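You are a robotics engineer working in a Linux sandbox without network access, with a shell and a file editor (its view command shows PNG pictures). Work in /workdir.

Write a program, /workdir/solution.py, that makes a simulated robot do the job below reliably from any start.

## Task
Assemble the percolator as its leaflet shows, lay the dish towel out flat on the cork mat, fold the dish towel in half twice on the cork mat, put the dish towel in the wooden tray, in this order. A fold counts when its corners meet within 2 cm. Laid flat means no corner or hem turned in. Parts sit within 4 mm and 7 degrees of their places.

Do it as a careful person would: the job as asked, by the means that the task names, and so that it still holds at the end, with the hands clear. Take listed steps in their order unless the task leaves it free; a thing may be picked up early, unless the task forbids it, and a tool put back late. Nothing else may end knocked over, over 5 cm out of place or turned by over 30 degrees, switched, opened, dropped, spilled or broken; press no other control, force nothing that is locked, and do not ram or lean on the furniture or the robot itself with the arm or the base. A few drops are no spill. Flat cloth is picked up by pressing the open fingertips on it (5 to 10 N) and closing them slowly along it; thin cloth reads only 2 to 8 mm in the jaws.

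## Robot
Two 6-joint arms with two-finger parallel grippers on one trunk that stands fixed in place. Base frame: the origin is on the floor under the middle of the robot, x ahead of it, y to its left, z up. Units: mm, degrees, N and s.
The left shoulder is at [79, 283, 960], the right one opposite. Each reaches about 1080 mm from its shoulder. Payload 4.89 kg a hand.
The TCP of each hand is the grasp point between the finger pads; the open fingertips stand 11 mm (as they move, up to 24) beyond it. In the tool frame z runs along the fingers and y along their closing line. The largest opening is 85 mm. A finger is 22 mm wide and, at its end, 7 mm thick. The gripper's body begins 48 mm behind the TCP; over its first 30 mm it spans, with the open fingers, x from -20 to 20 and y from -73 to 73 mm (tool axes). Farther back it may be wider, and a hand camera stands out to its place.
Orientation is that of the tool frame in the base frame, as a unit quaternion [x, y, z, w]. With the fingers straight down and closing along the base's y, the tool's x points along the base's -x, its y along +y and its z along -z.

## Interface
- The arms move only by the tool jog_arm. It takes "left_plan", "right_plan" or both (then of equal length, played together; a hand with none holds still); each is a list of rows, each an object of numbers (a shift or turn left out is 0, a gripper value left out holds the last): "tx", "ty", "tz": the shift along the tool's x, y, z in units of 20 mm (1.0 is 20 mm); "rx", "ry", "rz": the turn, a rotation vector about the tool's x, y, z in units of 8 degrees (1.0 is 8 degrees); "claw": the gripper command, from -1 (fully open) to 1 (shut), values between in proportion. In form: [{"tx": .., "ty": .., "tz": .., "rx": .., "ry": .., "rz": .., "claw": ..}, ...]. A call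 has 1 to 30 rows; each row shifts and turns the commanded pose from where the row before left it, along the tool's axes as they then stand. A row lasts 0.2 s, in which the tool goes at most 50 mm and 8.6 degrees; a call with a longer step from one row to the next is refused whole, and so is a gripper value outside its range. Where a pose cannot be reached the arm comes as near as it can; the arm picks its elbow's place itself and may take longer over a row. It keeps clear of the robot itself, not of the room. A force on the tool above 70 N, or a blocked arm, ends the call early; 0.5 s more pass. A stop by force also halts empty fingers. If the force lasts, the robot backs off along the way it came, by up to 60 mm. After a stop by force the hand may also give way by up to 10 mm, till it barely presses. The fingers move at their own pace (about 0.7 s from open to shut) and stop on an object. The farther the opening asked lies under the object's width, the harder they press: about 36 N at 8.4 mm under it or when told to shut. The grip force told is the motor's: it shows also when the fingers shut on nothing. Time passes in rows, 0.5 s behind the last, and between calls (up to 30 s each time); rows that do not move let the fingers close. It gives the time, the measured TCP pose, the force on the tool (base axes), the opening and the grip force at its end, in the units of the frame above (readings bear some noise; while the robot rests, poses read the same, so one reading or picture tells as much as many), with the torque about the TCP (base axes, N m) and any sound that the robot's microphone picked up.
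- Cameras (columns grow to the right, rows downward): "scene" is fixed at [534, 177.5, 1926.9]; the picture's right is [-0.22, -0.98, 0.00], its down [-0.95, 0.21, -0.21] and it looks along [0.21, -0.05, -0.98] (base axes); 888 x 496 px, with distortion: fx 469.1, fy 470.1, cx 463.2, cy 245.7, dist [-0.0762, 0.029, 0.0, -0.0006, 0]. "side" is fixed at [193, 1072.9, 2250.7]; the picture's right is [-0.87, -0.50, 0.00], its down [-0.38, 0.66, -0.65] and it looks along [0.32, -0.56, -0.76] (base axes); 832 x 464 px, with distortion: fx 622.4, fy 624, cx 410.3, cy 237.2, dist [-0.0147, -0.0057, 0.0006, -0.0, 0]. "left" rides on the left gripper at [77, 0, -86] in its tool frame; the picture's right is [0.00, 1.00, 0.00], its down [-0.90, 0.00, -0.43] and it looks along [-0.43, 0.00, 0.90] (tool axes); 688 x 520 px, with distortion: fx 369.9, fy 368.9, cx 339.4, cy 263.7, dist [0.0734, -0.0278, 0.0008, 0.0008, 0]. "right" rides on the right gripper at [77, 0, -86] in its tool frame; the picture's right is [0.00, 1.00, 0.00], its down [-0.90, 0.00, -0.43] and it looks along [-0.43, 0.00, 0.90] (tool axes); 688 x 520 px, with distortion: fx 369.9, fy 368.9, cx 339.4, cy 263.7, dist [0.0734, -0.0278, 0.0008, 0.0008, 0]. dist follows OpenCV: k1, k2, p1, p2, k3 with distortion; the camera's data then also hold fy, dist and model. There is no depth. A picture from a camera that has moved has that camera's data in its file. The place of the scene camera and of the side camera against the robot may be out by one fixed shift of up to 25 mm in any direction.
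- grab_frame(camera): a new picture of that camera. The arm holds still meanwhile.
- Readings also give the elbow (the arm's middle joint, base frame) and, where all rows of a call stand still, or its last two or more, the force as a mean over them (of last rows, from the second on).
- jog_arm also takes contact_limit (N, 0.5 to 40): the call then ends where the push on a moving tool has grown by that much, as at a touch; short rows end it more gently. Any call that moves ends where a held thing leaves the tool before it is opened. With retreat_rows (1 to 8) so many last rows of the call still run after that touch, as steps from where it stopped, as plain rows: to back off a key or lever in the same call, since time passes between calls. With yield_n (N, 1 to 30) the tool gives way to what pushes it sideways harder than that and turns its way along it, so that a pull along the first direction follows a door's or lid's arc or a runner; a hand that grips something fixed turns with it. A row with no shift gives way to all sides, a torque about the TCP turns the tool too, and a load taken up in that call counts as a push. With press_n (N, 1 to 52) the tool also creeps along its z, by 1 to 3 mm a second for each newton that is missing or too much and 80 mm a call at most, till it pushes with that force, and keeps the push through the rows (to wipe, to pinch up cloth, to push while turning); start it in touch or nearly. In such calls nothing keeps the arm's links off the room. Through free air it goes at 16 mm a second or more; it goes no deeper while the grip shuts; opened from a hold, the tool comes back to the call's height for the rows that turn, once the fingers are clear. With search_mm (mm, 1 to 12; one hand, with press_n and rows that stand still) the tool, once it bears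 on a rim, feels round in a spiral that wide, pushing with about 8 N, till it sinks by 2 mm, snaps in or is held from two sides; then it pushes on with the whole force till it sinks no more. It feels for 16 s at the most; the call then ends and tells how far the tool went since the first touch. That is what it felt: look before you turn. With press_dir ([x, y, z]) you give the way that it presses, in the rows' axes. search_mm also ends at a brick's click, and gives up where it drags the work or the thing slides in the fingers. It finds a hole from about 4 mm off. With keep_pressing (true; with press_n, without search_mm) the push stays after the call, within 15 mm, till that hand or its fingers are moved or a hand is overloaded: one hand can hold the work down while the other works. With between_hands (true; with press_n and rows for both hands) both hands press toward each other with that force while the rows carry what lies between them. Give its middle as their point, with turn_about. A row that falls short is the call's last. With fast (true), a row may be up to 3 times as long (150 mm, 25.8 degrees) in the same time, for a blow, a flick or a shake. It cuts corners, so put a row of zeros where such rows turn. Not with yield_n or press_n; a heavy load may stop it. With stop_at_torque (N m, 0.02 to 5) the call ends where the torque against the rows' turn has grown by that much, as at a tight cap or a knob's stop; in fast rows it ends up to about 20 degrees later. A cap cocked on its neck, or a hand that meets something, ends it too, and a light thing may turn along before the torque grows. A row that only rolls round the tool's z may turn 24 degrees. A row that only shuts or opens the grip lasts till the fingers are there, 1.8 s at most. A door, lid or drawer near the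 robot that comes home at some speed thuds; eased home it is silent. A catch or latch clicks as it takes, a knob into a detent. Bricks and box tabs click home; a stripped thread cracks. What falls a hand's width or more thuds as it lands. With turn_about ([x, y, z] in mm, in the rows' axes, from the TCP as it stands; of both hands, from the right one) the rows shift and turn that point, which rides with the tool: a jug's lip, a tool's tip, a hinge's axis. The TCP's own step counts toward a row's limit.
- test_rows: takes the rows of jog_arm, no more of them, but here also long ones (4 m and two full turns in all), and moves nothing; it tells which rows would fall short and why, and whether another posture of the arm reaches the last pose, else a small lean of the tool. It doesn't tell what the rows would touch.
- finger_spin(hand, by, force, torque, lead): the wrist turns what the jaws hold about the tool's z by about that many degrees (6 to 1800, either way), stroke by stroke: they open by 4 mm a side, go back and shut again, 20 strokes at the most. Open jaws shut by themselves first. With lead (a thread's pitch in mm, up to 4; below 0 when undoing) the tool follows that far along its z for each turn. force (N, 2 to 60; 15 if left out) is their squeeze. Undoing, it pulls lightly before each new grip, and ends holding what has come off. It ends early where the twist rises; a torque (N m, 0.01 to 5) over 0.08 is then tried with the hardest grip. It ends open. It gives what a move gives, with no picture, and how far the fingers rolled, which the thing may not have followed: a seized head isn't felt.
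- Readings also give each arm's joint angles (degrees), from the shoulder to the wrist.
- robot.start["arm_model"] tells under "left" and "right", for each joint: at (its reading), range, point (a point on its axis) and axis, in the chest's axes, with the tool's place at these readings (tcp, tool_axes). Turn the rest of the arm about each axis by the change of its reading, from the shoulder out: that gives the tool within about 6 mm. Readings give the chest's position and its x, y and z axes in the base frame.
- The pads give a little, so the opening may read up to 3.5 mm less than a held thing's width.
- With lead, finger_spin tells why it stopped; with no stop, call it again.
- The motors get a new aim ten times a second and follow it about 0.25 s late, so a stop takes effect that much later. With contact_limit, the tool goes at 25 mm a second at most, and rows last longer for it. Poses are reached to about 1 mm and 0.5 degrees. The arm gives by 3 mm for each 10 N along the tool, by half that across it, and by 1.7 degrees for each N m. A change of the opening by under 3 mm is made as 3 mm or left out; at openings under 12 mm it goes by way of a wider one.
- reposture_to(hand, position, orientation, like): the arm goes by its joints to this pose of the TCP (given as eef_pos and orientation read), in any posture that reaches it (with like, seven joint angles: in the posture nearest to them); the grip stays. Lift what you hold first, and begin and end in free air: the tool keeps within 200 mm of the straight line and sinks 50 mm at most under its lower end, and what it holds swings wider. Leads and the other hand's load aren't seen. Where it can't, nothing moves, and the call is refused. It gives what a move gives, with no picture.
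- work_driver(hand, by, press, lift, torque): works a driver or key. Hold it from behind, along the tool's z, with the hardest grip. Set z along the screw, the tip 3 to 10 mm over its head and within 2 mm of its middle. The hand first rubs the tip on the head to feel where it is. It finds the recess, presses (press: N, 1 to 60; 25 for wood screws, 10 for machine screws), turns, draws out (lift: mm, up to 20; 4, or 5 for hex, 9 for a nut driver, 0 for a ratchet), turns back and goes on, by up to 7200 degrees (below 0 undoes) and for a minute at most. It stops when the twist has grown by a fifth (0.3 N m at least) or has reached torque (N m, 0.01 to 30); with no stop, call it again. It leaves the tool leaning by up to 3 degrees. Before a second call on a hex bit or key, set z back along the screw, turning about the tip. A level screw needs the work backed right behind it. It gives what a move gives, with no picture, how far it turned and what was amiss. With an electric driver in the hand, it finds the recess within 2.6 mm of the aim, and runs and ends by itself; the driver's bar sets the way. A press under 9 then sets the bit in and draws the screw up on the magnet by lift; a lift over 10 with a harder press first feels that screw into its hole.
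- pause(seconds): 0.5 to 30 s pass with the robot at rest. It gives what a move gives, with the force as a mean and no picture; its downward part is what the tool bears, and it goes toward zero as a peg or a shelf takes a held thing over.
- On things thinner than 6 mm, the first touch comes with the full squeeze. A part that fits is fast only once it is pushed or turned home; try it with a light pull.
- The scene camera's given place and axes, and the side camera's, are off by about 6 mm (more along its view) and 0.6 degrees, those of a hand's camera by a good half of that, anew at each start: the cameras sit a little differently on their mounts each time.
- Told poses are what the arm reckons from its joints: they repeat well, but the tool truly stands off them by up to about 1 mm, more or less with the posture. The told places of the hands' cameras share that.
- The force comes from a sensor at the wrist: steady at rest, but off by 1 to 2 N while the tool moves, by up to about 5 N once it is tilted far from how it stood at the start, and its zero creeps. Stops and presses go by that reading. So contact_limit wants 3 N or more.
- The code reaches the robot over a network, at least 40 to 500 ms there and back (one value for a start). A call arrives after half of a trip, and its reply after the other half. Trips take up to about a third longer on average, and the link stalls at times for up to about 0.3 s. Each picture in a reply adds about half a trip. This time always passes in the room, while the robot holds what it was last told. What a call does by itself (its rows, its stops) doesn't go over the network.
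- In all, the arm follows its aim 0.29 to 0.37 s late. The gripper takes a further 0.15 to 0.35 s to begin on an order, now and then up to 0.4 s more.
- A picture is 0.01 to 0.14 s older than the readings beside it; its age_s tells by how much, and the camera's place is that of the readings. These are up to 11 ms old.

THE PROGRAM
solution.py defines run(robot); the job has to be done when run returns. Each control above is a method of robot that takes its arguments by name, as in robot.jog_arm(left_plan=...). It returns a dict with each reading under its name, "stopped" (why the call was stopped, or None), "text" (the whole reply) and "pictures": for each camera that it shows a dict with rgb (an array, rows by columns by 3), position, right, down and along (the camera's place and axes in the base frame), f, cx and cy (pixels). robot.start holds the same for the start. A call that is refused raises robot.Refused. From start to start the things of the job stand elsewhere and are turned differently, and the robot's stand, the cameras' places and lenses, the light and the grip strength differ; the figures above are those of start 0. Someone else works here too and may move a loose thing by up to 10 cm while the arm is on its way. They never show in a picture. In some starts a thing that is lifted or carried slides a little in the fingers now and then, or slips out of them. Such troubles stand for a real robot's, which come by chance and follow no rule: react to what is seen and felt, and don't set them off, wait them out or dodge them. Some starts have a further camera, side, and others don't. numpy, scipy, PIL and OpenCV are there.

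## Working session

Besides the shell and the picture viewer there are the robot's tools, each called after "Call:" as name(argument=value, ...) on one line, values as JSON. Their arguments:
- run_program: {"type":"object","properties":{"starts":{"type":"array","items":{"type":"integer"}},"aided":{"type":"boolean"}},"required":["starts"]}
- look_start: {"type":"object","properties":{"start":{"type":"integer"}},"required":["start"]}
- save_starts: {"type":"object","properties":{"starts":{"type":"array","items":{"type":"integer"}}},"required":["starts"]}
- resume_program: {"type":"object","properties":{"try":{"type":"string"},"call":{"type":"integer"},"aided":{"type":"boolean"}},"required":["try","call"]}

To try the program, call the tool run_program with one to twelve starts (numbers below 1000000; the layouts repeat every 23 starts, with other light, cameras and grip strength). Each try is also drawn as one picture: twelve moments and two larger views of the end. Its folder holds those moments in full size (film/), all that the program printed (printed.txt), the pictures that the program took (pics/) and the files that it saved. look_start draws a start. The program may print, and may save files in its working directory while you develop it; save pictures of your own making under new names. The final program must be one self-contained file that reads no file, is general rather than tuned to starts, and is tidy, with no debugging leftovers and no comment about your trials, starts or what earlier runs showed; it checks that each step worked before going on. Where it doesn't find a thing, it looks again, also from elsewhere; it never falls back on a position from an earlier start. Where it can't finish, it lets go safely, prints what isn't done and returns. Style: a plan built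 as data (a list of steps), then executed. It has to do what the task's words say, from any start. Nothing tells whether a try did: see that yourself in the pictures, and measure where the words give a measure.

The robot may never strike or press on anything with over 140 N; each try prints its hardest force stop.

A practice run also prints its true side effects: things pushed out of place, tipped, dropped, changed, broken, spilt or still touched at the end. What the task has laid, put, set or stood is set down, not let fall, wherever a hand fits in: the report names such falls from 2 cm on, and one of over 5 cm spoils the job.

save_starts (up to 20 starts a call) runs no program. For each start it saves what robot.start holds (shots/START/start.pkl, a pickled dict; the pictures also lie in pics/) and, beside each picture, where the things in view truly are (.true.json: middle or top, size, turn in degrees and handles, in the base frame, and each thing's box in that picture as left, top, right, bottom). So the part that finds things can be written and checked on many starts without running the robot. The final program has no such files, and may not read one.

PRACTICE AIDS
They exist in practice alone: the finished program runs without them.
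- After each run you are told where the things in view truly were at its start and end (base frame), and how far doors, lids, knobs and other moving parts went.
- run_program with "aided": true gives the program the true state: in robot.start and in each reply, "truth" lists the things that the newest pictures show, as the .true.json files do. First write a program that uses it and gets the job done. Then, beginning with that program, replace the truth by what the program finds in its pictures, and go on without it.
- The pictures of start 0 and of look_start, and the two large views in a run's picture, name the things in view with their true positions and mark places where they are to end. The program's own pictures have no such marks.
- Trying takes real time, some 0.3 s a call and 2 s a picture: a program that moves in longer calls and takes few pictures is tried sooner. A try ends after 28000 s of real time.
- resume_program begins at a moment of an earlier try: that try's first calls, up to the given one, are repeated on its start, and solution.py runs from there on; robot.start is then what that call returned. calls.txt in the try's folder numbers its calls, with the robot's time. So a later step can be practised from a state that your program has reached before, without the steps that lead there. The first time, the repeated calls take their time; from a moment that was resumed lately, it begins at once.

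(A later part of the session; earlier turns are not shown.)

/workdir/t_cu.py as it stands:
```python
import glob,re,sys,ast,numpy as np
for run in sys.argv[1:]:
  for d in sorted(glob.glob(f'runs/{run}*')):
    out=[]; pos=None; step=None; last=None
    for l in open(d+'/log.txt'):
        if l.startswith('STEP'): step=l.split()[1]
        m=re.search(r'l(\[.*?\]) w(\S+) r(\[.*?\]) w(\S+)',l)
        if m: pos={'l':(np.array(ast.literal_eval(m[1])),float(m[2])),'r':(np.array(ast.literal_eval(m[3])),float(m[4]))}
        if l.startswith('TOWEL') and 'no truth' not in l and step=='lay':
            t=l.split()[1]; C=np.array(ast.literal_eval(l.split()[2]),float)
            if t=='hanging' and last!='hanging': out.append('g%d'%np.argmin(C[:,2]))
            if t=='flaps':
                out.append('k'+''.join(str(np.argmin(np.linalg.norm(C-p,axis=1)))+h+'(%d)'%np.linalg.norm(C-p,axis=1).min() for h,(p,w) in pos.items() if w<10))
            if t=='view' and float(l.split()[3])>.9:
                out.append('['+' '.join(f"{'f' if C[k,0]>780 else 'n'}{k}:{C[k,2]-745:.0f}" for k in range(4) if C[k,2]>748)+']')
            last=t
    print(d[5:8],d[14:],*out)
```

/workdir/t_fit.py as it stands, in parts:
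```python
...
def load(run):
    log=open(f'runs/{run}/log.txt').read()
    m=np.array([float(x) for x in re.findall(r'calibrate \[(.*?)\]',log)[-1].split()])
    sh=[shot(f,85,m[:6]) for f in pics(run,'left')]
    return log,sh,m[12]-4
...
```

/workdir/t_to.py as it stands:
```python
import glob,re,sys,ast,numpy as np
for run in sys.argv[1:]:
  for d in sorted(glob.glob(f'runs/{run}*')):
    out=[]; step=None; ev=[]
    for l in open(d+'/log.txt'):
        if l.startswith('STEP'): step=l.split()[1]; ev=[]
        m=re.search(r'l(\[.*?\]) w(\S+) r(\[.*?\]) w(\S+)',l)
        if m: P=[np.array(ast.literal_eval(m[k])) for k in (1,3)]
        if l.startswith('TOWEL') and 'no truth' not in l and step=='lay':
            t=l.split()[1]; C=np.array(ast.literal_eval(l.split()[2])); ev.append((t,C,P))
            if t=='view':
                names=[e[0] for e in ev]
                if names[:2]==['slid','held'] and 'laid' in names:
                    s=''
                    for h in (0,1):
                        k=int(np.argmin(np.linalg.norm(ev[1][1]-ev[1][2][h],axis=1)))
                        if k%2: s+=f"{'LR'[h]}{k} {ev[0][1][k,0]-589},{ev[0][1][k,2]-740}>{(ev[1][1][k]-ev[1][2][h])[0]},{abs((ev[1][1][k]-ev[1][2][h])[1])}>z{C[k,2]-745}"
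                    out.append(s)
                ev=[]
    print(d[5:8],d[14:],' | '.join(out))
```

```bash
cd /workdir; python3 lg3.py 045; python3 t_cu.py 045; python3 t_to.py 045; sed -n '/STEP put/,$p' runs/045_start153/log.txt | cut -c1-170
```

```text
start150 !coffee basket in fingers, or pot,  
 #fit the coffee basket 1 !coffee basket in fingers, or pot,  
 #fit the coffee basket 2 !coffee basket is no longer where i 
 #fit the coffee basket 3 SLIP !coffee pot lid slipped out of fing 
 #fit the coffee pot lid 1 SLIP !coffee pot lid slipped out of fing 
 #fit the coffee pot lid 2 SLIP !coffee pot lid slipped out of fing 
 #fit the coffee pot lid 3 
 #L a17 406x291/s9/b4 414x296/s3/b3 415x296/s3/b2 
 #F1 300x209/s2/b2(6) 
 #F2 307x209/s2/b6(8) 212x150/s2/b9(14) 
 #S 214x146/s2/b6(14) 207x133/s7/b3(8) END []
start151 
 #L a22 400x286/s11/b5 412x295/s3/b3 413x296/s3/b4 
 #F1 302x206/s2/b5(8) 
 #F2 307x207/s3/b7(9) 210x151/s2/b5(8) 
 #S 213x144/s2/b5(8) 206x146/s3/b4(10) END []
start152 !coffee basket is no longer where i 
 #fit the coffee basket 1 
 #L a17 410x294/s6/b3 413x296/s3/b3 
 #F1 303x207/s2/b5(9) 
 #F2 309x209/s3/b7(12) 208x150/s2/b5(15) 
 #S 211x145/s2/b3(15) 207x146/s2/b6(17) END []
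start153 !coffee basket is no longer where i 
 #fit the coffee basket 1 
 #L a14 412x294/s6/b4 415x296/s2/b4 
 #F1 300x210/s2/b4(5) 
 #F2 308x210/s3/b8(11) 212x152/s2/b7(13) 
 #S 213x147/s2/b5(13) 210x135/s5/b5(56) END []
start154 SLIP !coffee pot lid slipped out of fing 
 #fit the coffee pot lid 1 
 #L a17 410x294/s6/b5 413x296/s3/b5 414x297/s2/b4 
 #F1 300x208/s1/b4(4) 
 #F2 306x209/s3/b7(5) 211x151/s2/b9(14) 
 #S 214x147/s2/b7(14) 207x137/s5/b4(9) END []
start155 SLIP !coffee basket slipped out of finge 
 #fit the coffee basket 1 
 #L a19 a87 414x296/s3/b3 414x297/s3/b4 
 #F1 302x206/s2/b5(12) 
 #F2 309x207/s5/b5(12) 210x151/s2/b5(9) 
 #S 212x145/s2/b5(9) 206x145/s2/b3(9) END []
start156 SLIP !pump stem slipped out of fingers 
 #fit the pump stem 1 
 #L a16 412x296/s4/b3 412x296/s3/b3 413x297/s2/b3 
 #F1 299x209/s1/b3(5) 
 #F2 305x209/s3/b7(5) 210x151/s2/b5(10) 
 #S 212x147/s3/b5(10) 205x144/s4/b6(10) END []
start157 
 #L a22 412x294/s4/b3 413x296/s3/b3 415x296/s2/b4 
 #F1 300x209/s2/b4(7) 
 #F2 306x209/s3/b6(7) 210x151/s2/b6(12) 
 #S 213x148/s3/b6(12) 206x144/s2/b6(8) END []
start158 
 #L a19 408x293/s6/b4 414x296/s2/b3 414x296/s2/b3 
 #F1 300x208/s1/b4(6) 
 #F2 307x208/s3/b7(7) 211x151/s3/b7(12) 
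 #S 213x147/s3/b7(12) 206x142/s3/b4(8) END []
start159 
 #L a22 407x292/s8/b3 413x296/s2/b3 414x296/s3/b3 
 #F1 302x207/s2/b6(10) 
 #F2 307x209/s3/b7(11) 210x151/s3/b7(10) 
 #S 212x146/s2/b5(10) 206x145/s2/b4(10) END []
start160 
 #L a20 !no corner of a flap lies free 
 #L a31 404x290/s10/b9 415x296/s2/b3 414x296/s3/b5 
 #F1 301x208/s3/b3(8) 
 #F2 307x208/s11/b5(12) 210x151/s2/b8(16) 
 #S 214x146/s2/b6(16) 202x141/s3/b7(17) END []
start161 
 #L a20 404x290/s10/b4 414x297/s3/b3 415x297/s2/b4 
 #F1 301x209/s2/b5(6) 
 #F2 307x209/s2/b7(8) 210x151/s2/b5(10) 
 #S 212x146/s2/b5(10) 208x146/s2/b3(10) END []
045 150 g2 g0 k2l(18) [] [] []
045 151 g2 g0 k2l(19) [f2:14] [] []
045 152 g2 g0 k0r(19) [n2:8] [f1:4]
045 153 g2 g0 k0r(14) [n2:5] []
045 154 g2 g0 k2l(28) [] [] []
045 155 g2 g0 k2r(24) [f0:4] [f2:5]
045 156 g2 g0 k2l(26) [] [] []
045 157 g2 g0 k2l(56) [] [] []
045 158 g2 g0 k2l(17) [] [] []
045 159 g2 g0 k2l(17) [] [] []
045 160 g2 g0 k0r(25) g0 g2 k0l(16) [f0:6 n2:4] [] [f0:5 n2:4]
045 161 g2 g0 k2l(17) [f2:20] [n2:5] []
045 150 
045 151 
045 152 
045 153 
045 154 
045 155 
045 156 
045 157 
045 158 
045 159 
045 160 
045 161 
STEP put the dish towel in the wooden tray 0
 . draw_open_end r1951 t450  l[606,384,1044] w84.9 r[778,-173,1090] w84.9
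 . slide r1960 t456  l[606,384,1044] w84.9 r[802,27,790] w84.9
 . slide r1965 t457  l[606,384,1044] w84.9 r[802,28,760] w84.9
 . slide r2000 t462  l[606,384,1044] w84.9 r[664,107,758] w85.9
 . slide r2010 t463  l[606,384,1044] w84.9 r[664,106,813] w84.9
TOWEL slid [[633,178,757],[638,177,745],[637,182,746],[632,180,752]] 0.26 759.0 spread 13
 . overview r2016 t467  l[716,236,1089] w84.9 r[717,-21,1089] w84.9
TOWEL view [[633,178,757],[638,177,745],[637,182,746],[632,180,752]] 0.26 759.0 spread 13
  seen [737. 106.] b-1 213x147 stray 2.1/3 area 0.26 blunt [3 4 5 2] True sides [13, 5, 8, 5, 12, 10]
 . draw_open_end r2023 t470  l[606,385,1044] w84.9 r[716,-21,1089] w84.9
 . slide r2028 t473  l[606,384,1044] w84.9 r[666,106,790] w84.9
 . slide r2032 t474  l[606,384,1044] w84.9 r[665,107,760] w84.9
 . slide r2060 t477  l[606,384,1044] w84.9 r[607,108,758] w85.6
 . slide r2074 t478  l[606,384,1044] w84.9 r[606,107,814] w84.9
TOWEL slid [[574,180,748],[581,179,737],[580,183,738],[574,182,742]] 0.27 759.0 spread 13
 . grip_faces r2080 t483  l[606,385,1044] w84.9 r[566,137,746] w63.9
 . grip r2094 t485  l[606,384,1044] w84.9 r[566,137,746] w4.0
TOWEL held [[576,176,760],[579,178,741],[578,183,742],[574,181,749]] 0.26 761.0 spread 19
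 . lay_in_tray r2141 t489  l[606,384,1044] w84.9 r[728,136,1026] w4.0
TOWEL held [[745,177,1024],[724,174,1008],[727,180,1015],[739,181,1020]] 0.08 1024.0 spread 27
 . lay_in_tray r2220 t495  l[606,384,1044] w84.9 r[888,-417,1027] w4.0
TOWEL held [[906,-377,1024],[884,-379,1010],[886,-373,1016],[898,-372,1020]] 0.08 1024.0 spread 26
 . lay_in_tray r2277 t500  l[606,385,1044] w84.9 r[692,-404,809] w4.0
TOWEL level [[707,-364,819],[692,-393,779],[695,-365,789],[703,-359,809]] 0.22 819.0 spread 52
 . lay_in_tray r2300 t503  l[606,385,1044] w84.9 r[695,-403,780] w4.0
TOWEL held [[712,-365,781],[685,-400,753],[692,-359,759],[701,-360,772]] 0.23 781.0 spread 52
 . lay_in_tray r2314 t505  l[606,384,1044] w84.9 r[695,-403,782] w18.0
 . lay_in_tray r2327 t508  l[606,384,1044] w84.9 r[664,-404,902] w18.0
 . stow r2331 t510  l[606,385,1044] w84.9 r[776,-413,1060] w85.2
TOWEL view [[688,-360,757],[688,-412,748],[690,-356,747],[687,-357,753]] 0.24 774.0 spread 56
  seen [ 794. -422.] b1 210x135 stray 5.8/8 area 0.23 blunt [5 1 3 4] True sides [53, 56, 7, 5, 11, 55]
END []
```

```bash
cd /workdir && cat t_st.py t_off.py t_sw.py; python3 t_off.py 045; python3 t_sw.py 045;  python3 t_st.py 045 4
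```

```text
from views import *
import sys,ast
ims=[]
for run in sorted(glob.glob(f'runs/{sys.argv[1]}_*')):
    run=run[5:]; log=open(f'runs/{run}/log.txt').read(); m=np.array([float(x) for x in re.findall(r'calibrate \[(.*?)\]',log)[-1].split()])
    t=np.array([float(x) for x in re.findall(r'tray [\d.]+ \[(.*?)\]',log)[0].split()]); O=re.findall(r'  offset (-?\d+)\n',log)
    Cs=re.findall(r'TOWEL level.*?TOWEL view (\[\[.*?\]\])',log,re.S)
    fs=[f for f in pics(run,'right') if np.linalg.norm(np.array(json.load(open(f[:-4]+'.json'))['position'])-[t[0]-10,t[1]-57,1146])<8]
    for f,o,C in zip(fs,O+['']*9,Cs):
        g=S.Grid(t,140,110,.75); im=np.ascontiguousarray(shot(f,85,m[6:12]).sample(g.points(753))[0])*1.3
        for c in ast.literal_eval(C): cv2.circle(im,tuple(g.cell(c)[::-1].astype(int)),2,(0,255,255),-1)
        im=im[::-1,::-1].copy(); cv2.putText(im,f'{run[9:]} o{o}',(5,20),0,.7,(255,255,0),2); ims.append(im)
show(ims,int(sys.argv[2]),1500); print(len(ims))
import glob,re,sys,ast,numpy as np
np.set_printoptions(linewidth=200)
for d in sorted(glob.glob(f'runs/{sys.argv[1]}_start*')):
    L=open(d+'/log.txt').read().split('\n'); step=None; views={}; cyc=[]
    for l in L:
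        if l.startswith('STEP'):
            step={'lay':'L','put':'S'}.get(l.split()[1],'F2' if 'again' in l else 'F1' if 'fold' in l else None)
            if step=='L' and 'F1' in views: cyc.append(views); views={}
        if l.startswith('TOWEL view') and step and 'no truth' not in l: views.setdefault(step,[]).append(np.array(ast.literal_eval(l.split()[2]),float))
    cyc.append(views)
    for v in cyc:
        if 'F1' not in v or 'L' not in v: continue
        F=v['L'][-1]; H=v['F1'][-1]; s=1 if F[:,1].mean()>0 else -1
        # lead = bottom layer
        o=sorted(range(4),key=lambda k:(F[k,0]>F[:,0].mean(), s*F[k,1]>s*F[:,1].mean()))  # nearTop nearBot farTop farBot
        f=lambda v:str((v*[1,s,1]).astype(int).tolist()).replace(', ',',')
        out=[d[14:],'z',(F[o,2]-746).astype(int),'F1 n',f(H[o[1]]-H[o[0]]),'f',f(H[o[3]]-H[o[2]])]
        if 'F2' in v and len(v['F2'])>1: Q=v['F2'][-1]; out+=['F2',*[f(Q[k]-Q[o[3]]) for k in (o[2],o[0],o[1])]]
        if 'S' in v and len(v['S'])>1: Q=v['S'][-1]; out+=['S',*[f(Q[k]-Q[o[3]]) for k in (o[2],o[0],o[1])]]
        print(*out)
import glob,re,sys,ast,numpy as np
np.set_printoptions(linewidth=220)
for run in sys.argv[1:]:
  for d in sorted(glob.glob(f'runs/{run}*')):
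    txt=open(d+'/log.txt').read()
    for blk in re.findall(r'STEP put the dish[^\n]*\n(.*?)(?=STEP|END|$)',txt,re.S):
        pre=txt[:txt.index(blk)]
        T=[(t,np.array(ast.literal_eval(c),float)) for t,c in re.findall(r'TOWEL (\w+) (\[\[.*?\]\])',blk)]
        H=[np.array(ast.literal_eval(c),float) for c in re.findall(r'TOWEL view (\[\[.*?\]\])',pre)]
        if len(T)<5 or len(H)<4: continue
        F=H[-4]; s=1 if F[:,1].mean()>0 else -1
        o=sorted(range(4),key=lambda k:(F[k,0]>F[:,0].mean(), s*F[k,1]>s*F[:,1].mean()))
        f=lambda v:str((v*[1,s,1]).astype(int).tolist()).replace(', ',',')
        print(d[5:8],d[14:],'farBot-farTop',*[f"{t}{f(C[o[3]]-C[o[2]])}" for t,C in T if not (t=='slid' and C is T[0][1])],'| z', [int(C[o[3],2]-740) for t,C in T[2:]])
150 z [ 0 -1 -1 -1] F1 n [-3,-1,-5] f [-4,2,-2] F2 [4,-2,2] [0,-8,5] [-1,-8,12] S [0,-6,2] [-5,-2,4] [-2,-1,8]
151 z [-1 -1 -1 -1] F1 n [-6,3,-2] f [-7,3,-1] F2 [8,-1,2] [4,-6,3] [4,-3,6] S [1,-7,2] [2,-4,5] [6,-4,7]
152 z [-1  2  0  3] F1 n [-8,3,-2] f [-7,2,-2] F2 [7,-1,5] [3,-2,5] [4,1,14] S [2,-9,3] [3,-5,7] [9,-5,14]
153 z [ 0  2 -1  0] F1 n [-3,0,-3] f [-4,2,-1] F2 [5,-2,1] [3,-6,8] [1,-5,12] S [2,-56,-1] [-1,-55,5] [0,-52,9]
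154 z [-1 -1 -1 -1] F1 n [-2,1,-1] f [-2,3,-1] F2 [2,-3,1] [-5,-10,5] [-5,-9,10] S [-3,-4,2] [-5,2,4] [-4,3,8]
155 z [-1 -1  4 -1] F1 n [-11,4,1] f [-6,2,-6] F2 [8,-1,3] [3,-5,5] [6,-2,5] S [1,-6,3] [1,-2,5] [5,-4,6]
156 z [-1 -1 -1  0] F1 n [-3,2,-1] f [-3,4,-2] F2 [4,-3,2] [-1,-6,5] [-3,-6,7] S [-2,-3,2] [0,1,6] [3,4,7]
157 z [-1 -1 -1  0] F1 n [-5,2,-1] f [-6,4,-1] F2 [5,-3,2] [-2,-9,5] [-3,-9,7] S [-2,-5,2] [-1,0,5] [0,2,6]
158 z [-1 -1 -1 -1] F1 n [-6,2,-1] f [-6,1,-2] F2 [5,-1,2] [-4,-6,7] [-4,-6,8] S [-1,-5,2] [-2,1,4] [1,2,6]
159 z [-1 -1 -1  1] F1 n [-8,5,-3] f [-8,0,-1] F2 [9,1,1] [3,-3,5] [1,-2,7] S [2,-8,0] [2,-3,5] [4,-1,7]
160 z [-1  3  4 -1] F1 n [-6,3,-3] f [-5,3,-6] F2 [5,-3,4] [-2,-9,5] [-3,-6,14] S [-2,-4,2] [-4,1,3] [3,4,16]
161 z [-1 -1  1 -1] F1 n [-6,2,-1] f [-6,1,-2] F2 [6,-2,2] [2,-4,6] [4,-2,9] S [1,-7,1] [3,-4,5] [5,-4,8]
045 150 farBot-farTop view[2,5,-2] slid[2,4,-1] held[1,5,-2] held[-10,8,-2] held[-11,9,-2] level[-6,13,-9] held[0,7,-6] view[0,6,-2] | z [-2, 1, 272, 273, 44, 15, 7]
045 151 farBot-farTop view[2,7,-2] slid[2,7,-1] held[1,8,-4] held[-4,7,-4] held[-4,7,-5] level[0,8,-5] held[-4,8,-4] view[-1,7,-2] | z [-2, 1, 270, 270, 59, 25, 7]
045 152 farBot-farTop view[0,8,-5] slid[3,7,-5] held[0,8,-7] held[-11,11,-6] held[-11,11,-6] level[-4,13,-12] held[-1,10,-4] view[-2,9,-3] | z [-5, -1, 268, 270, 47, 18, 7]
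045 153 farBot-farTop view[1,5,-1] slid[1,4,-1] held[1,5,-1] held[-3,6,-7] held[-2,6,-6] level[-3,28,-10] held[-7,41,-6] view[-2,56,1] | z [-3, 1, 268, 270, 39, 13, 8]
045 154 farBot-farTop view[4,2,-2] slid[3,3,-1] held[2,3,-3] held[-6,6,-5] held[-6,7,-5] level[1,4,-4] held[1,5,-6] view[3,4,-2] | z [-1, 0, 265, 264, 52, 13, 7]
045 155 farBot-farTop view[1,8,-3] slid[2,7,-3] held[-1,8,-4] held[-5,8,-4] held[-5,8,-4] level[-1,8,-4] held[-5,9,-4] view[-1,6,-3] | z [-5, 4, 274, 275, 63, 28, 7]
045 156 farBot-farTop view[3,4,-2] slid[3,4,0] held[3,4,-1] held[0,4,1] held[0,5,0] level[2,4,-2] held[-5,5,-10] view[2,3,-2] | z [-3, 1, 269, 270, 53, 20, 7]
045 157 farBot-farTop view[3,6,-1] slid[3,5,0] held[2,6,-1] held[-6,7,-4] held[-6,8,-4] level[1,7,-5] held[2,4,0] view[2,5,-2] | z [-2, 1, 269, 271, 53, 18, 7]
045 158 farBot-farTop view[1,5,-1] slid[1,6,-1] held[1,6,-2] held[-1,7,-2] held[-2,7,-2] level[0,7,-1] held[2,5,1] view[1,5,-2] | z [-4, 1, 273, 273, 53, 19, 7]
045 159 farBot-farTop view[-1,8,-1] slid[0,8,-3] held[0,9,-3] held[-5,10,-1] held[-6,10,-1] level[-3,9,-3] held[-2,10,-1] view[-2,8,0] | z [-6, 0, 272, 272, 60, 27, 7]
045 160 farBot-farTop view[3,4,-5] slid[3,5,-2] held[3,5,-3] held[0,5,-4] held[-1,5,-4] level[2,6,-1] held[1,5,-6] view[2,4,-2] | z [1, 1, 265, 267, 49, 14, 7]
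045 161 farBot-farTop view[2,6,-2] slid[1,7,-1] held[2,6,-2] held[1,7,0] held[1,7,-1] level[1,6,1] held[1,6,1] view[-1,7,-1] | z [-3, 1, 271, 272, 56, 23, 7]
12
```

View /workdir/v/m.png

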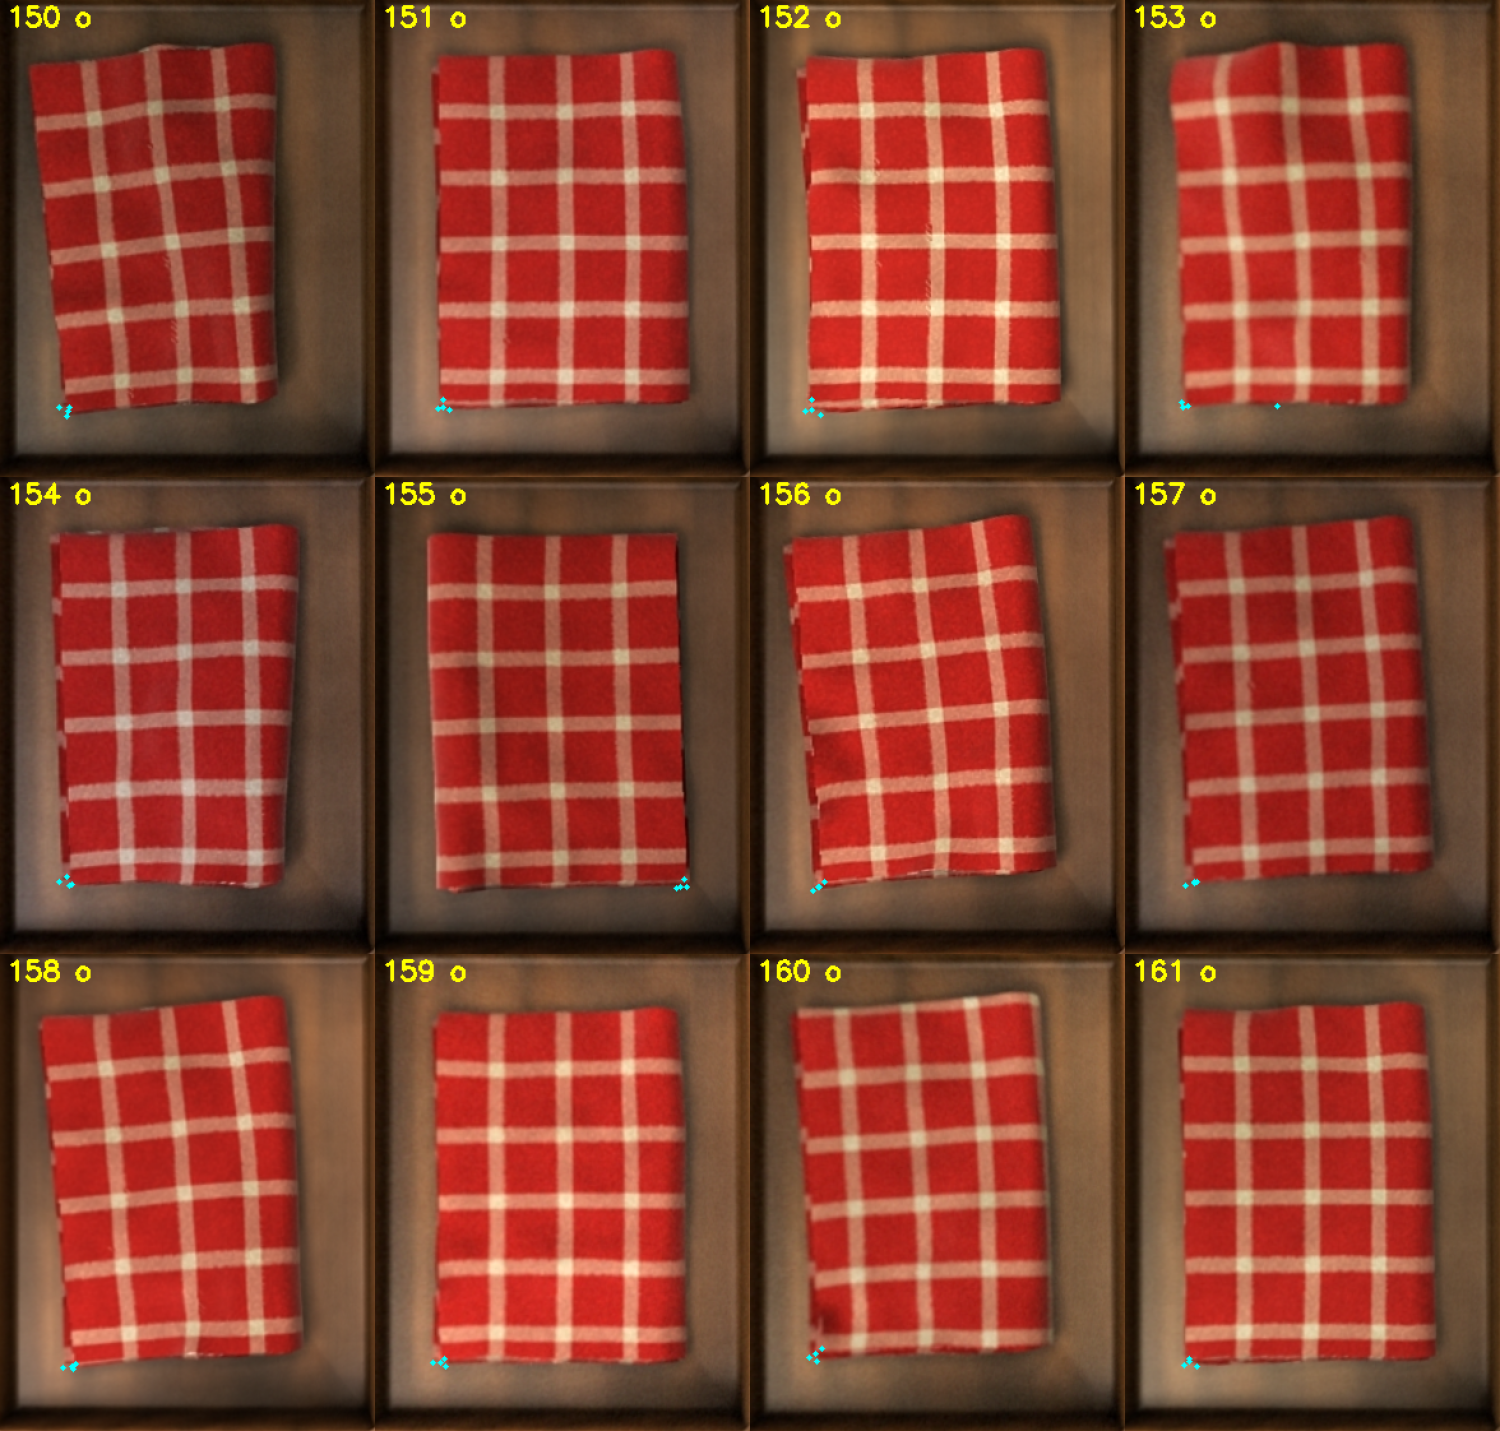

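```bash
cd /workdir && grep -l "  offset" runs/*/log.txt | cut -c6-8 | uniq -c; for r in 040 041; do python3 lg3.py $r | grep "#S" | cut -c1-150; done; cat shots/0/*/*scene*.true.json 2>/dev/null | head -c 300; python3 - <<'EOF'
import glob,json
f=glob.glob('/workdir/shots/0/**/*.true.json',recursive=True)[0]
d=json.load(open(f)); L=d if isinstance(d,list) else d.get('things',d)
print([t for t in L if t['name']=='dish towel'])
EOF
```

```text
      4 030
      8 031
      6 032
     10 036
     10 038
     12 039
      9 040
     12 045
 #S 211x148/s2/b4(18) o14 206x142/s3/b9(20) END []
 #S 211x148/s2/b4(15) o14 205x144/s3/b10(18) END []
 #S 214x146/s2/b7(19) o14 190x147/s3/b3(12) ! does not lie folded inside tray 
 #S 212x144/s1/b3(10) o14 207x146/s2/b3(12) END []
 #S 211x148/s2/b4(20) o-14 206x147/s4/b14(25) END []
 #S 211x147/s2/b4(10) o-14 205x145/s3/b6(13) END []
 #S 211x147/s3/b8(14) o-14 201x144/s7/b2(11) END []
 #S 210x147/s2/b3(18) o14 206x142/s4/b12(20) END []
 #S 213x146/s3/b8(15) o14 208x147/s2/b3(14) END []
 #S 213x146/s2/b6(12) 207x147/s3/b9(12) END []
 #S 209x144/s2/b6(13) 206x149/s3/b9(17) END []
 #S 213x147/s2/b6(22) 206x146/s2/b4(20) END []
 #S 214x145/s2/b5(9) 206x146/s2/b2(5) END []
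 #S 213x146/s2/b7(12) 205x144/s2/b1(11) END []
 #S 214x146/s2/b7(11) 204x147/s3/b2(8) END []
 #S 215x147/s3/b10(16) 207x147/s2/b6(9) END []
 #S 214x148/s2/b6(13) 206x146/s2/b4(32) END []
 #S 212x147/s2/b4(8) 205x146/s2/b2(6) END []
 #S 215x148/s3/b7(17) 205x141/s4/b9(16) END []
{"time_s": 0.0, "things": [{"name": "coffee pot", "centre": [943.0, 353.0, 797.0], "size": [143.0, 86.0, 115.0], "yaw": -134.0, "tilt": 0, "foot_top_z": [740.0, 855.0], "box": [333, 171, 386, 218]}, {"name": "pump stem", "centre": [707.0, 452.0, 804.0], "size": [74.0, 74.0, 128.0], "yaw": -167.0, "t[{'name': 'dish towel', 'centre': [829.0, 22.0, 765.0], 'corners': [[914.0, -83.0, 745.0], [949.0, -56.0, 747.0], [726.0, 111.0, 750.0], [711.0, 49.0, 758.0]], 'top_z': 812.0, 'own_corners': [[726.0, 111.0, 750.0], [790.0, 33.0, 745.0], [949.0, -56.0, 747.0], [806.0, -34.0, 760.0]], 'lies_open': 0.2, 'box': [380, 218, 407, 266]}]
```

```bash
cd /workdir && cat p/25_part_sight.py p/45_percolator.py; sed -n '/STEP fit the coffee basket 0/,/STEP lay/p' runs/045_start150/log.txt | grep -v "^ \. " | cut -c1-170
```

```text
# ---------------------------------------------------------------- seeing the percolator's parts

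def edge_field(shot, grid, z):
    """The edges seen from above, as strength (0 to 1) times exp(2i * direction), and what is in view."""
    colours, seen = shot.sample(grid.points(z), fingers_too=True)
    pixel = max(grid.step, (shot.pose()[0][2] - z) / shot.focal[0]) / grid.step
    logs = np.log(colours + 12)
    slopes = sum(part * pixel * ndimage.gaussian_filter(logs, (0.8 * pixel, 0.8 * pixel, 0), order=order)
                 for part, order in ((1, (1, 0, 0)), (1j, (0, 1, 0))))
    field = (slopes ** 2).sum(axis=2)
    strength = np.sqrt(np.abs(field)) + 1e-6
    seen = cv2.erode(seen.astype(np.uint8), grid.disc(2 * pixel * grid.step))
    return seen * field / (strength * (strength + 0.06)), seen.astype(np.float32)


def circle_scores(field, seen, step, radius):
    """For each place as a circle's middle: the edges along that circle, and the share of it in view."""
    reach = int(radius / step) + 2
    offsets = np.subtract(*np.meshgrid(np.arange(-reach, reach + 1), -1j * np.arange(-reach, reach + 1), indexing="ij"))
    ring = np.maximum(0, 1 - np.abs(np.abs(offsets) - radius / step))
    ring /= ring.sum()
    facing_out = ring * np.exp(2j * np.angle(offsets))

    def summed(layer, weights):
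        return cv2.filter2D(layer.astype(np.float32), -1, weights.astype(np.float32), borderType=cv2.BORDER_CONSTANT)

    return summed(field.real, facing_out.real) + summed(field.imag, facing_out.imag), summed(seen, ring)


def find_circles(shots, circles, base_z, middle, reach, step):
    """How well a stack of level circles (radius, height) fits within reach of a middle, and where."""
    margin = max(radius for radius, _ in circles) + 4
    grid = Grid(middle, reach + margin, reach + margin, step)
    edges, share = sum(np.array(circle_scores(*edge_field(shot, grid, base_z + height), step, radius))
                       for shot in shots for radius, height in circles)
    score = edges / np.maximum(share, 0.4 * len(shots) * len(circles))
    score[np.abs(grid.xy - middle[:2]).max(axis=2) > reach + margin / 2] = 0
    place = peak(score)
    return (0.0, middle) if place is None else (float(score.max()), grid.place(place))


# ---------------------------------------------------------------- assembling the percolator

@dataclass(frozen=True)
class Part:
    """A round part: its edges as (radius, height), the neck it is gripped by and how high it sits in the pot."""
    name: str
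    circles: tuple
    height: float
    neck: float = 0.0
    grip_depth: float = 0.0
    play: float = 12.0
    seat: float = 0.0


POT = Part("coffee pot", ((43, 114.5), (40.7, 115)), 115)
STEM = Part("pump stem", ((37, 2), (37, 2), (4, 126.3)), 128, 8, 26, seat=4)
BASKET = Part("coffee basket", ((4.5, 36), (29.1, 36.2), (26.3, 35.7)), 36, 13, 16, play=7, seat=76)
SPREADER = Part("spreader plate", ((4.6, 12), (29.1, 2.5)), 12, 15, 8.5, seat=112)
LID = Part("coffee pot lid", ((45, 8.3), (37, 21), (12, 35.5)), 39, 24, 13, seat=109)
PARTS = (STEM, BASKET, SPREADER, LID)
STEM_TOP = ((4, 126.3), (8.3, 72.8))
CARRY_HEIGHT = 145.0


class Percolator:
    """Finding the parts and fitting them, with the left hand."""

    def __init__(self, arms, table):
        self.arms, self.table = arms, table
        self.pot = None
        self.way_back = []

    @property
    def top(self):
        return self.table.mat_z - MAT_THICKNESS

    @property
    def middle(self):
        return self.table.mat.middle + (-10, 420)

    def move(self, way, **options):
        return self.arms.move({"left": way}, **options)

    def risen(self, height=CARRY_HEIGHT + FINGERTIP + 15):
        """The present pose, raised to where the fingers pass over everything."""
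        return self.arms.shifted("left", max(0, self.top + height - self.arms.place("left")[2]) * UP)

    # -- looking

    def look_round(self, middle):
        shots = []
        for x in (-70, 80):
            self.move([self.risen(), viewpoint(at(middle + (x, 0), self.top), ahead(0, -12), 400)],
                      rest=2, opening=FULL_OPENING)
            shots.append(self.arms.look("left"))
        return shots

    @staticmethod
    def locate(shots, circles, near, reach, least=0.35):
        """Where a stack of circles stands, at the height of 'near' and within reach of it; else None."""
        score, place = find_circles(shots, circles, near[2], near, reach, 1.0) if reach > 10 else (1.0, near)
        if score > 0.8 * least:
            score, place = find_circles(shots, circles, near[2], place, min(reach, 8), 0.3)
        note("  locate", circles[0], round(score, 2), place)
        return at(place, near[2]) if score > least else None

    def find_pot(self):
        """Finds the pot; gives the pictures that show it and the table round it."""
        for shift in ((0, 0), (40, -120), (40, 120)):
            shots = self.look_round(self.middle + shift)
            self.pot = self.locate(shots, POT.circles, at(self.middle + shift, self.top), 260, 0.45)
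            if self.pot is not None:
                return shots
        raise Trouble("the coffee pot was not found")

    def in_pot(self, part):
        """Where the part's foot is, if it is seen on the pot; two slanting views give its height."""
        shots, bearing = [], arm_plane("left", self.pot, down())[0]
        place = self.pot + (part.seat + part.height + 75) * UP
        for yaw in (-45, 45):
            self.move([self.risen(), (place, down(bearing + yaw))], rest=2, opening=FULL_OPENING)
            shots.append(self.arms.look("left"))
        circles = STEM_TOP if part is STEM else part.circles
        heights = self.top + part.seat + np.arange(-1.5, 10, 1.5)
        fits = [(*find_circles(shots, circles, z, self.pot, 8, 0.4), z) for z in heights]
        score, place, z = max(fits, key=lambda fit: fit[0])
        note("  in pot", np.array([f[0] for f in fits]) * 100, place - self.pot[:2], z - self.top - part.seat)
        note_parts(self.arms, part, "done")
        return at(place, z) if score > 0.42 else None

    def sits(self, part, foot):
        return foot is not None and foot[2] - self.top - part.seat < 2 and gap(foot, self.pot) < 9

    def find(self, part):
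        """Where the part's foot is, on the table, on the mat or on the pot."""
        shots = self.find_pot()
        foot = self.locate(shots, part.circles, at(self.middle, self.top), 260, 0.55)
        note_parts(self.arms, part, "round")
        if foot is not None and gap(foot, self.pot) > 50:
            return at(foot, self.table.mat_z if self.table.mat.beyond(foot) < 0 else self.top)
        foot = self.in_pot(part)
        if foot is None:
            raise Trouble(f"the {part.name} was not found")
        return foot

    # -- handling

    @staticmethod
    def holding(part, foot, frame):
        """The tool pose that has a part by its neck."""
        return by_fingertips(foot + (part.height - part.grip_depth) * UP, frame)

    def holds(self, part):
        return abs(self.arms.opening("left") - part.neck) < 2.5

    def frames(self, part, foot):
        """The tool frames for taking a part and for fitting it, tipped alike and no more than reach asks."""
        def reaches(point, frame):
            poses = (self.holding(part, point + z * UP, frame) for z in (0, self.top + CARRY_HEIGHT - point[2]))
            return all(arm_plane("left", *pose)[1] < LONGEST_STRETCH - 4 for pose in poses)

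        bearing = arm_plane("left", self.pot, down())[0]
        distance = gap(foot, self.pot)
        toward_pot = np.clip(angle_of(self.pot - foot), -130, 130) if distance > 50 else bearing
        for tilt in range(16 if 50 < distance < 100 and part is not STEM else 0, 41, 2):
            for yaw in np.linspace(toward_pot, bearing, 5):
                if reaches(foot, ahead(yaw, tilt)) and reaches(self.pot, ahead(bearing, tilt)):
                    return ahead(yaw, tilt), ahead(bearing, tilt)
        raise Trouble(f"the {part.name} is out of reach")

    def take(self, part, foot):
        """Grips the part by its neck; gives where its foot is, and the frame in which to fit it."""
        circles = STEM_TOP if part is STEM and gap(foot, self.pot) < 50 else part.circles
        for _ in range(4):
            frame, fitting = self.frames(part, foot)
            place, _ = self.holding(part, foot + (part.grip_depth + 28) * UP - 8 * at(frame[:, 0], 0), frame)
            self.move([self.risen(), (at(place, max(self.risen()[0][2], place[2])), frame), (place, frame)],
                      opening=part.neck + 14, rest=2)
            expected, foot = foot, self.locate([self.arms.look("left")], circles, foot, 30, 0.45)
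            note_parts(self.arms, part, "hover")
            if foot is None:
                raise Trouble(f"the {part.name} is no longer where it was seen")
            if gap(foot, expected) < 4:
                break
        self.move(self.holding(part, foot + (part.grip_depth + 8) * UP, frame), opening=part.neck + part.play, rest=1)
        place, _ = self.holding(part, foot, frame)
        if self.move((place, frame), contact=5) and self.arms.place("left")[2] > place[2] + 6:
            raise Trouble(f"the fingers met something above the {part.name}'s neck")
        self.arms.grip(["left"], max(0, part.neck - 9))
        if not self.holds(part):
            raise Trouble(f"the fingers missed the {part.name}")
        self.way_back = [self.arms.shifted("left", (self.top + CARRY_HEIGHT - foot[2]) * UP), self.arms.shifted("left", 0)]
        return foot, fitting

    def sink(self, search=None):
        """Presses gently along the upright till the held part sinks no further."""
        press = {"press_n": 5, "press_dir": (-UP @ self.arms.frame("left")).tolist()}
        if search:
            self.arms.jog({"left": [{"tx": 0.0}] * 4}, **{**press, "press_n": 8}, search_mm=search)
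        for _ in range(6):
            before = self.arms.place("left")[2]
            self.arms.jog({"left": [{"tx": 0.0}] * 5}, **press)
            if before - self.arms.place("left")[2] < 1:
                return

    def insert(self, part, offset, frame):
        """Brings the held part, whose foot lies at offset in the tool's axes, to its seat; tells if it got there."""
        def foot():
            return self.arms.place("left") + self.arms.frame("left") @ offset

        def carrying(point, height):
            return at(point, self.top + height) - frame @ offset, frame

        self.move([self.arms.shifted("left", (self.top + CARRY_HEIGHT - foot()[2]) * UP),
                   carrying(self.pot + (0, 80, 0), CARRY_HEIGHT)], pace=35, ramp=3, rest=2)
        note_parts(self.arms, part, "beside")
        if not self.holds(part):
            raise Trouble(f"the {part.name} slipped out of the fingers")
        shots = [self.arms.look("left")]
        held, pot = self.locate(shots, part.circles, foot(), 25, 0.3), self.locate(shots, POT.circles, self.pot, 120)
        if held is None or pot is None:
            raise Trouble(f"the {part.name} in the fingers, or the pot, is not seen")
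        offset = (held - self.arms.place("left")) @ self.arms.frame("left")
        note("  offset", offset)
        self.pot = goal = pot
        if part in (BASKET, SPREADER):
            tip = self.locate(shots, STEM_TOP, pot + STEM.seat * UP, 6, 0.3)
            goal = pot if tip is None else tip
        entry = (POT.height if part in (STEM, LID) else STEM.seat + STEM.height) + 4
        self.move([carrying(goal, CARRY_HEIGHT), carrying(goal, entry)], pace=25, ramp=2, rest=1)
        for _ in range(3):
            note("  off", (goal - foot())[:2])
            if gap(goal, foot()) > 0.4:
                self.move(self.arms.shifted("left", at(goal - foot(), 0)), rest=1)
        note_parts(self.arms, part, "over")
        self.move(self.arms.shifted("left", (self.top + part.seat - 3 - foot()[2]) * UP), contact=4)
        for search in (None, 3, 5):
            if not self.holds(part):
                raise Trouble(f"the {part.name} slipped out of the fingers")
            self.sink(search)
            above = foot()[2] - self.top - part.seat
            note("  above", round(above, 1), (goal - foot())[:2])
            if above < 2:
                break
        return above < 8

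    def fit(self, part, attempt):
        foot = self.find(part)
        if self.sits(part, foot):
            return
        foot, frame = self.take(part, foot)
        offset = (foot - self.arms.place("left")) @ self.arms.frame("left")
        if not any(self.insert(part, offset, frame) for _ in range(3)):
            raise Trouble(f"the {part.name} would not go in")
        self.way_back = []
        self.arms.grip(["left"], part.neck + 7)
        if not self.sits(part, self.in_pot(part)):
            raise Trouble(f"the {part.name} does not sit in its place")

    def let_go(self):
        """Puts back a part that is still held, and lifts the hand clear."""
        if self.way_back and any(self.holds(part) for part in PARTS):
            above, (place, frame) = self.way_back
            self.move([self.risen(above[0][2] - self.top), above, (place + 12 * UP, frame)], pace=30, ramp=2)
            self.move((place - 6 * UP, frame), contact=4)
        self.way_back = []
        self.arms.grip(["left"], min(FULL_OPENING, self.arms.opening("left") + 8))
        self.move(self.risen())
STEP fit the coffee basket 0
  locate (43, 114.5) 0.72 [919.6 346. ]
  locate (4.5, 36) 0.88 [676.4 357.4]
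PART coffee basket round [677, 357, 758] tilt 0 z 740 pot [919.6, 345.6]
  locate (4.5, 36) 0.77 [676.3 356.9]
PART coffee basket hover [677, 357, 758] tilt 0 z 740 pot [919.6, 345.6]
PART coffee basket beside [920, 426, 898] tilt 0 z 880 pot [919.6, 345.6]
  locate (4.5, 36) 0.2 [872.3 389.3]
  locate (43, 114.5) 0.75 [919.7 345.4]
TROUBLE the coffee basket in the fingers, or the pot, is not seen
STEP fit the coffee basket 1
  locate (43, 114.5) 0.72 [919.6 345.9]
  locate (4.5, 36) 0.86 [676.3 357.2]
PART coffee basket round [677, 357, 758] tilt 0 z 740 pot [919.6, 345.6]
  locate (4.5, 36) 0.76 [676.2 357. ]
PART coffee basket hover [677, 357, 758] tilt 0 z 740 pot [919.6, 345.6]
PART coffee basket beside [920, 424, 897] tilt 0 z 879 pot [919.6, 345.6]
  locate (4.5, 36) 0.21 [870.5 388. ]
  locate (43, 114.5) 0.75 [919.6 345.4]
TROUBLE the coffee basket in the fingers, or the pot, is not seen
STEP fit the coffee basket 2
  locate (43, 114.5) 0.71 [919.7 345.8]
  locate (4.5, 36) 0.88 [676.5 357.3]
PART coffee basket round [677, 357, 758] tilt 0 z 740 pot [919.6, 345.6]
  locate (4.5, 36) 0.26 [661.9 402.8]
PART coffee basket hover [661, 416, 758] tilt 0 z 740 pot [919.6, 345.6]
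TROUBLE the coffee basket is no longer where it was seen
STEP fit the coffee basket 3
  locate (43, 114.5) 0.71 [919.5 346.1]
  locate (4.5, 36) 0.9 [660.2 416.8]
PART coffee basket round [661, 416, 758] tilt 0 z 740 pot [919.6, 345.6]
  locate (4.5, 36) 0.76 [660.3 416.1]
PART coffee basket hover [661, 416, 758] tilt 0 z 740 pot [919.6, 345.6]
PART coffee basket beside [921, 427, 902] tilt 1 z 884 pot [919.6, 345.6]
  locate (4.5, 36) 0.42 [920.  427.4]
  locate (43, 114.5) 0.75 [919.7 345.3]
  offset [-0.3 -0.7 43.1]
  locate (4, 126.3) 0.75 [920.7 345.3]
  off [0.4 0.5]
  off [-0.6  0.3]
  off [0.6 0.1]
PART coffee basket over [922, 345, 894] tilt 1 z 876 pot [919.6, 345.6]
  above -0.5 [-0.  -0.1]
  in pot [65.9 69.7 62.2 51.5 45.1 37.7 34.7 32.5] [1.8 0.5] 0.0
PART coffee basket done [921, 346, 834] tilt 0 z 816 pot [919.6, 345.6]
STEP fit the spreader plate 0
  locate (43, 114.5) 0.74 [919.8 345.9]
  locate (4.6, 12) 0.9 [771.1 349.8]
PART spreader plate round [771, 349, 746] tilt 0 z 740 pot [919.6, 345.6]
  locate (4.6, 12) 0.88 [771.  349.3]
PART spreader plate hover [771, 349, 746] tilt 0 z 740 pot [919.6, 345.6]
PART spreader plate beside [920, 426, 891] tilt 0 z 884 pot [919.6, 345.6]
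  locate (4.6, 12) 0.62 [920.  425.6]
  locate (43, 114.5) 0.74 [919.7 345.5]
  offset [ 0.6 -0.5 26.3]
  locate (4, 126.3) 0.47 [921.  345.4]
  off [-0.   0.2]
  off [-0.   0.2]
  off [-0.   0.2]
PART spreader plate over [921, 345, 882] tilt 0 z 876 pot [919.6, 345.6]
  above -0.0 [ 0.1 -0. ]
  in pot [60.1 61.3 58.2 48.4 46.2 36.1 33.8 29.2] [1.2 0.4] 0.0
PART spreader plate done [921, 346, 858] tilt 0 z 852 pot [919.6, 345.6]
STEP fit the coffee pot lid 0
  locate (43, 114.5) 0.73 [919.5 345.8]
  locate (45, 8.3) 0.75 [805.9 512.4]
PART coffee pot lid round [807, 512, 759] tilt 0 z 740 pot [919.6, 345.6]
  locate (45, 8.3) 0.72 [806.  511.8]
PART coffee pot lid hover [807, 512, 759] tilt 0 z 740 pot [919.6, 345.6]
PART coffee pot lid beside [810, 511, 759] tilt 0 z 740 pot [919.6, 345.6]
TROUBLE the coffee pot lid slipped out of the fingers
STEP fit the coffee pot lid 1
  locate (43, 114.5) 0.72 [919.6 345.9]
  locate (45, 8.3) 0.76 [809.7 512.2]
PART coffee pot lid round [810, 512, 759] tilt 0 z 740 pot [919.6, 345.6]
  locate (45, 8.3) 0.72 [809.9 511.5]
PART coffee pot lid hover [810, 512, 759] tilt 0 z 740 pot [919.6, 345.6]
PART coffee pot lid beside [803, 507, 759] tilt 0 z 740 pot [919.6, 345.6]
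TROUBLE the coffee pot lid slipped out of the fingers
STEP fit the coffee pot lid 2
  locate (43, 114.5) 0.74 [919.7 345.9]
  locate (45, 8.3) 0.79 [801.9 507.3]
PART coffee pot lid round [802, 507, 759] tilt 0 z 740 pot [919.6, 345.6]
  locate (45, 8.3) 0.73 [801.8 506.9]
PART coffee pot lid hover [802, 507, 759] tilt 0 z 740 pot [919.6, 345.6]
PART coffee pot lid beside [805, 508, 759] tilt 0 z 740 pot [919.6, 345.6]
TROUBLE the coffee pot lid slipped out of the fingers
STEP fit the coffee pot lid 3
  locate (43, 114.5) 0.73 [919.6 345.8]
  locate (45, 8.3) 0.77 [804.2 508.7]
PART coffee pot lid round [805, 508, 759] tilt 0 z 740 pot [919.6, 345.6]
  locate (45, 8.3) 0.72 [804.2 508.2]
PART coffee pot lid hover [805, 508, 759] tilt 0 z 740 pot [919.6, 345.6]
PART coffee pot lid beside [921, 425, 904] tilt 0 z 884 pot [919.6, 345.6]
  locate (45, 8.3) 0.49 [920.7 424.9]
  locate (43, 114.5) 0.6 [919.7 345.3]
  offset [-0.4 -0.6 48.9]
  off [-0.7  0.2]
  off [-0.7 -0. ]
  off [ 0.1 -0.2]
PART coffee pot lid over [919, 346, 879] tilt 1 z 859 pot [919.6, 345.6]
  above -0.1 [ 0.7 -0.1]
  in pot [69.9 74.6 70.3 59.7 47.2 39.8 33.  29.5] [-1.2  0.7] 0.0
PART coffee pot lid done [918, 346, 868] tilt 0 z 849 pot [919.6, 345.6]
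STEP lay the dish towel out flat on the cork mat 0
```

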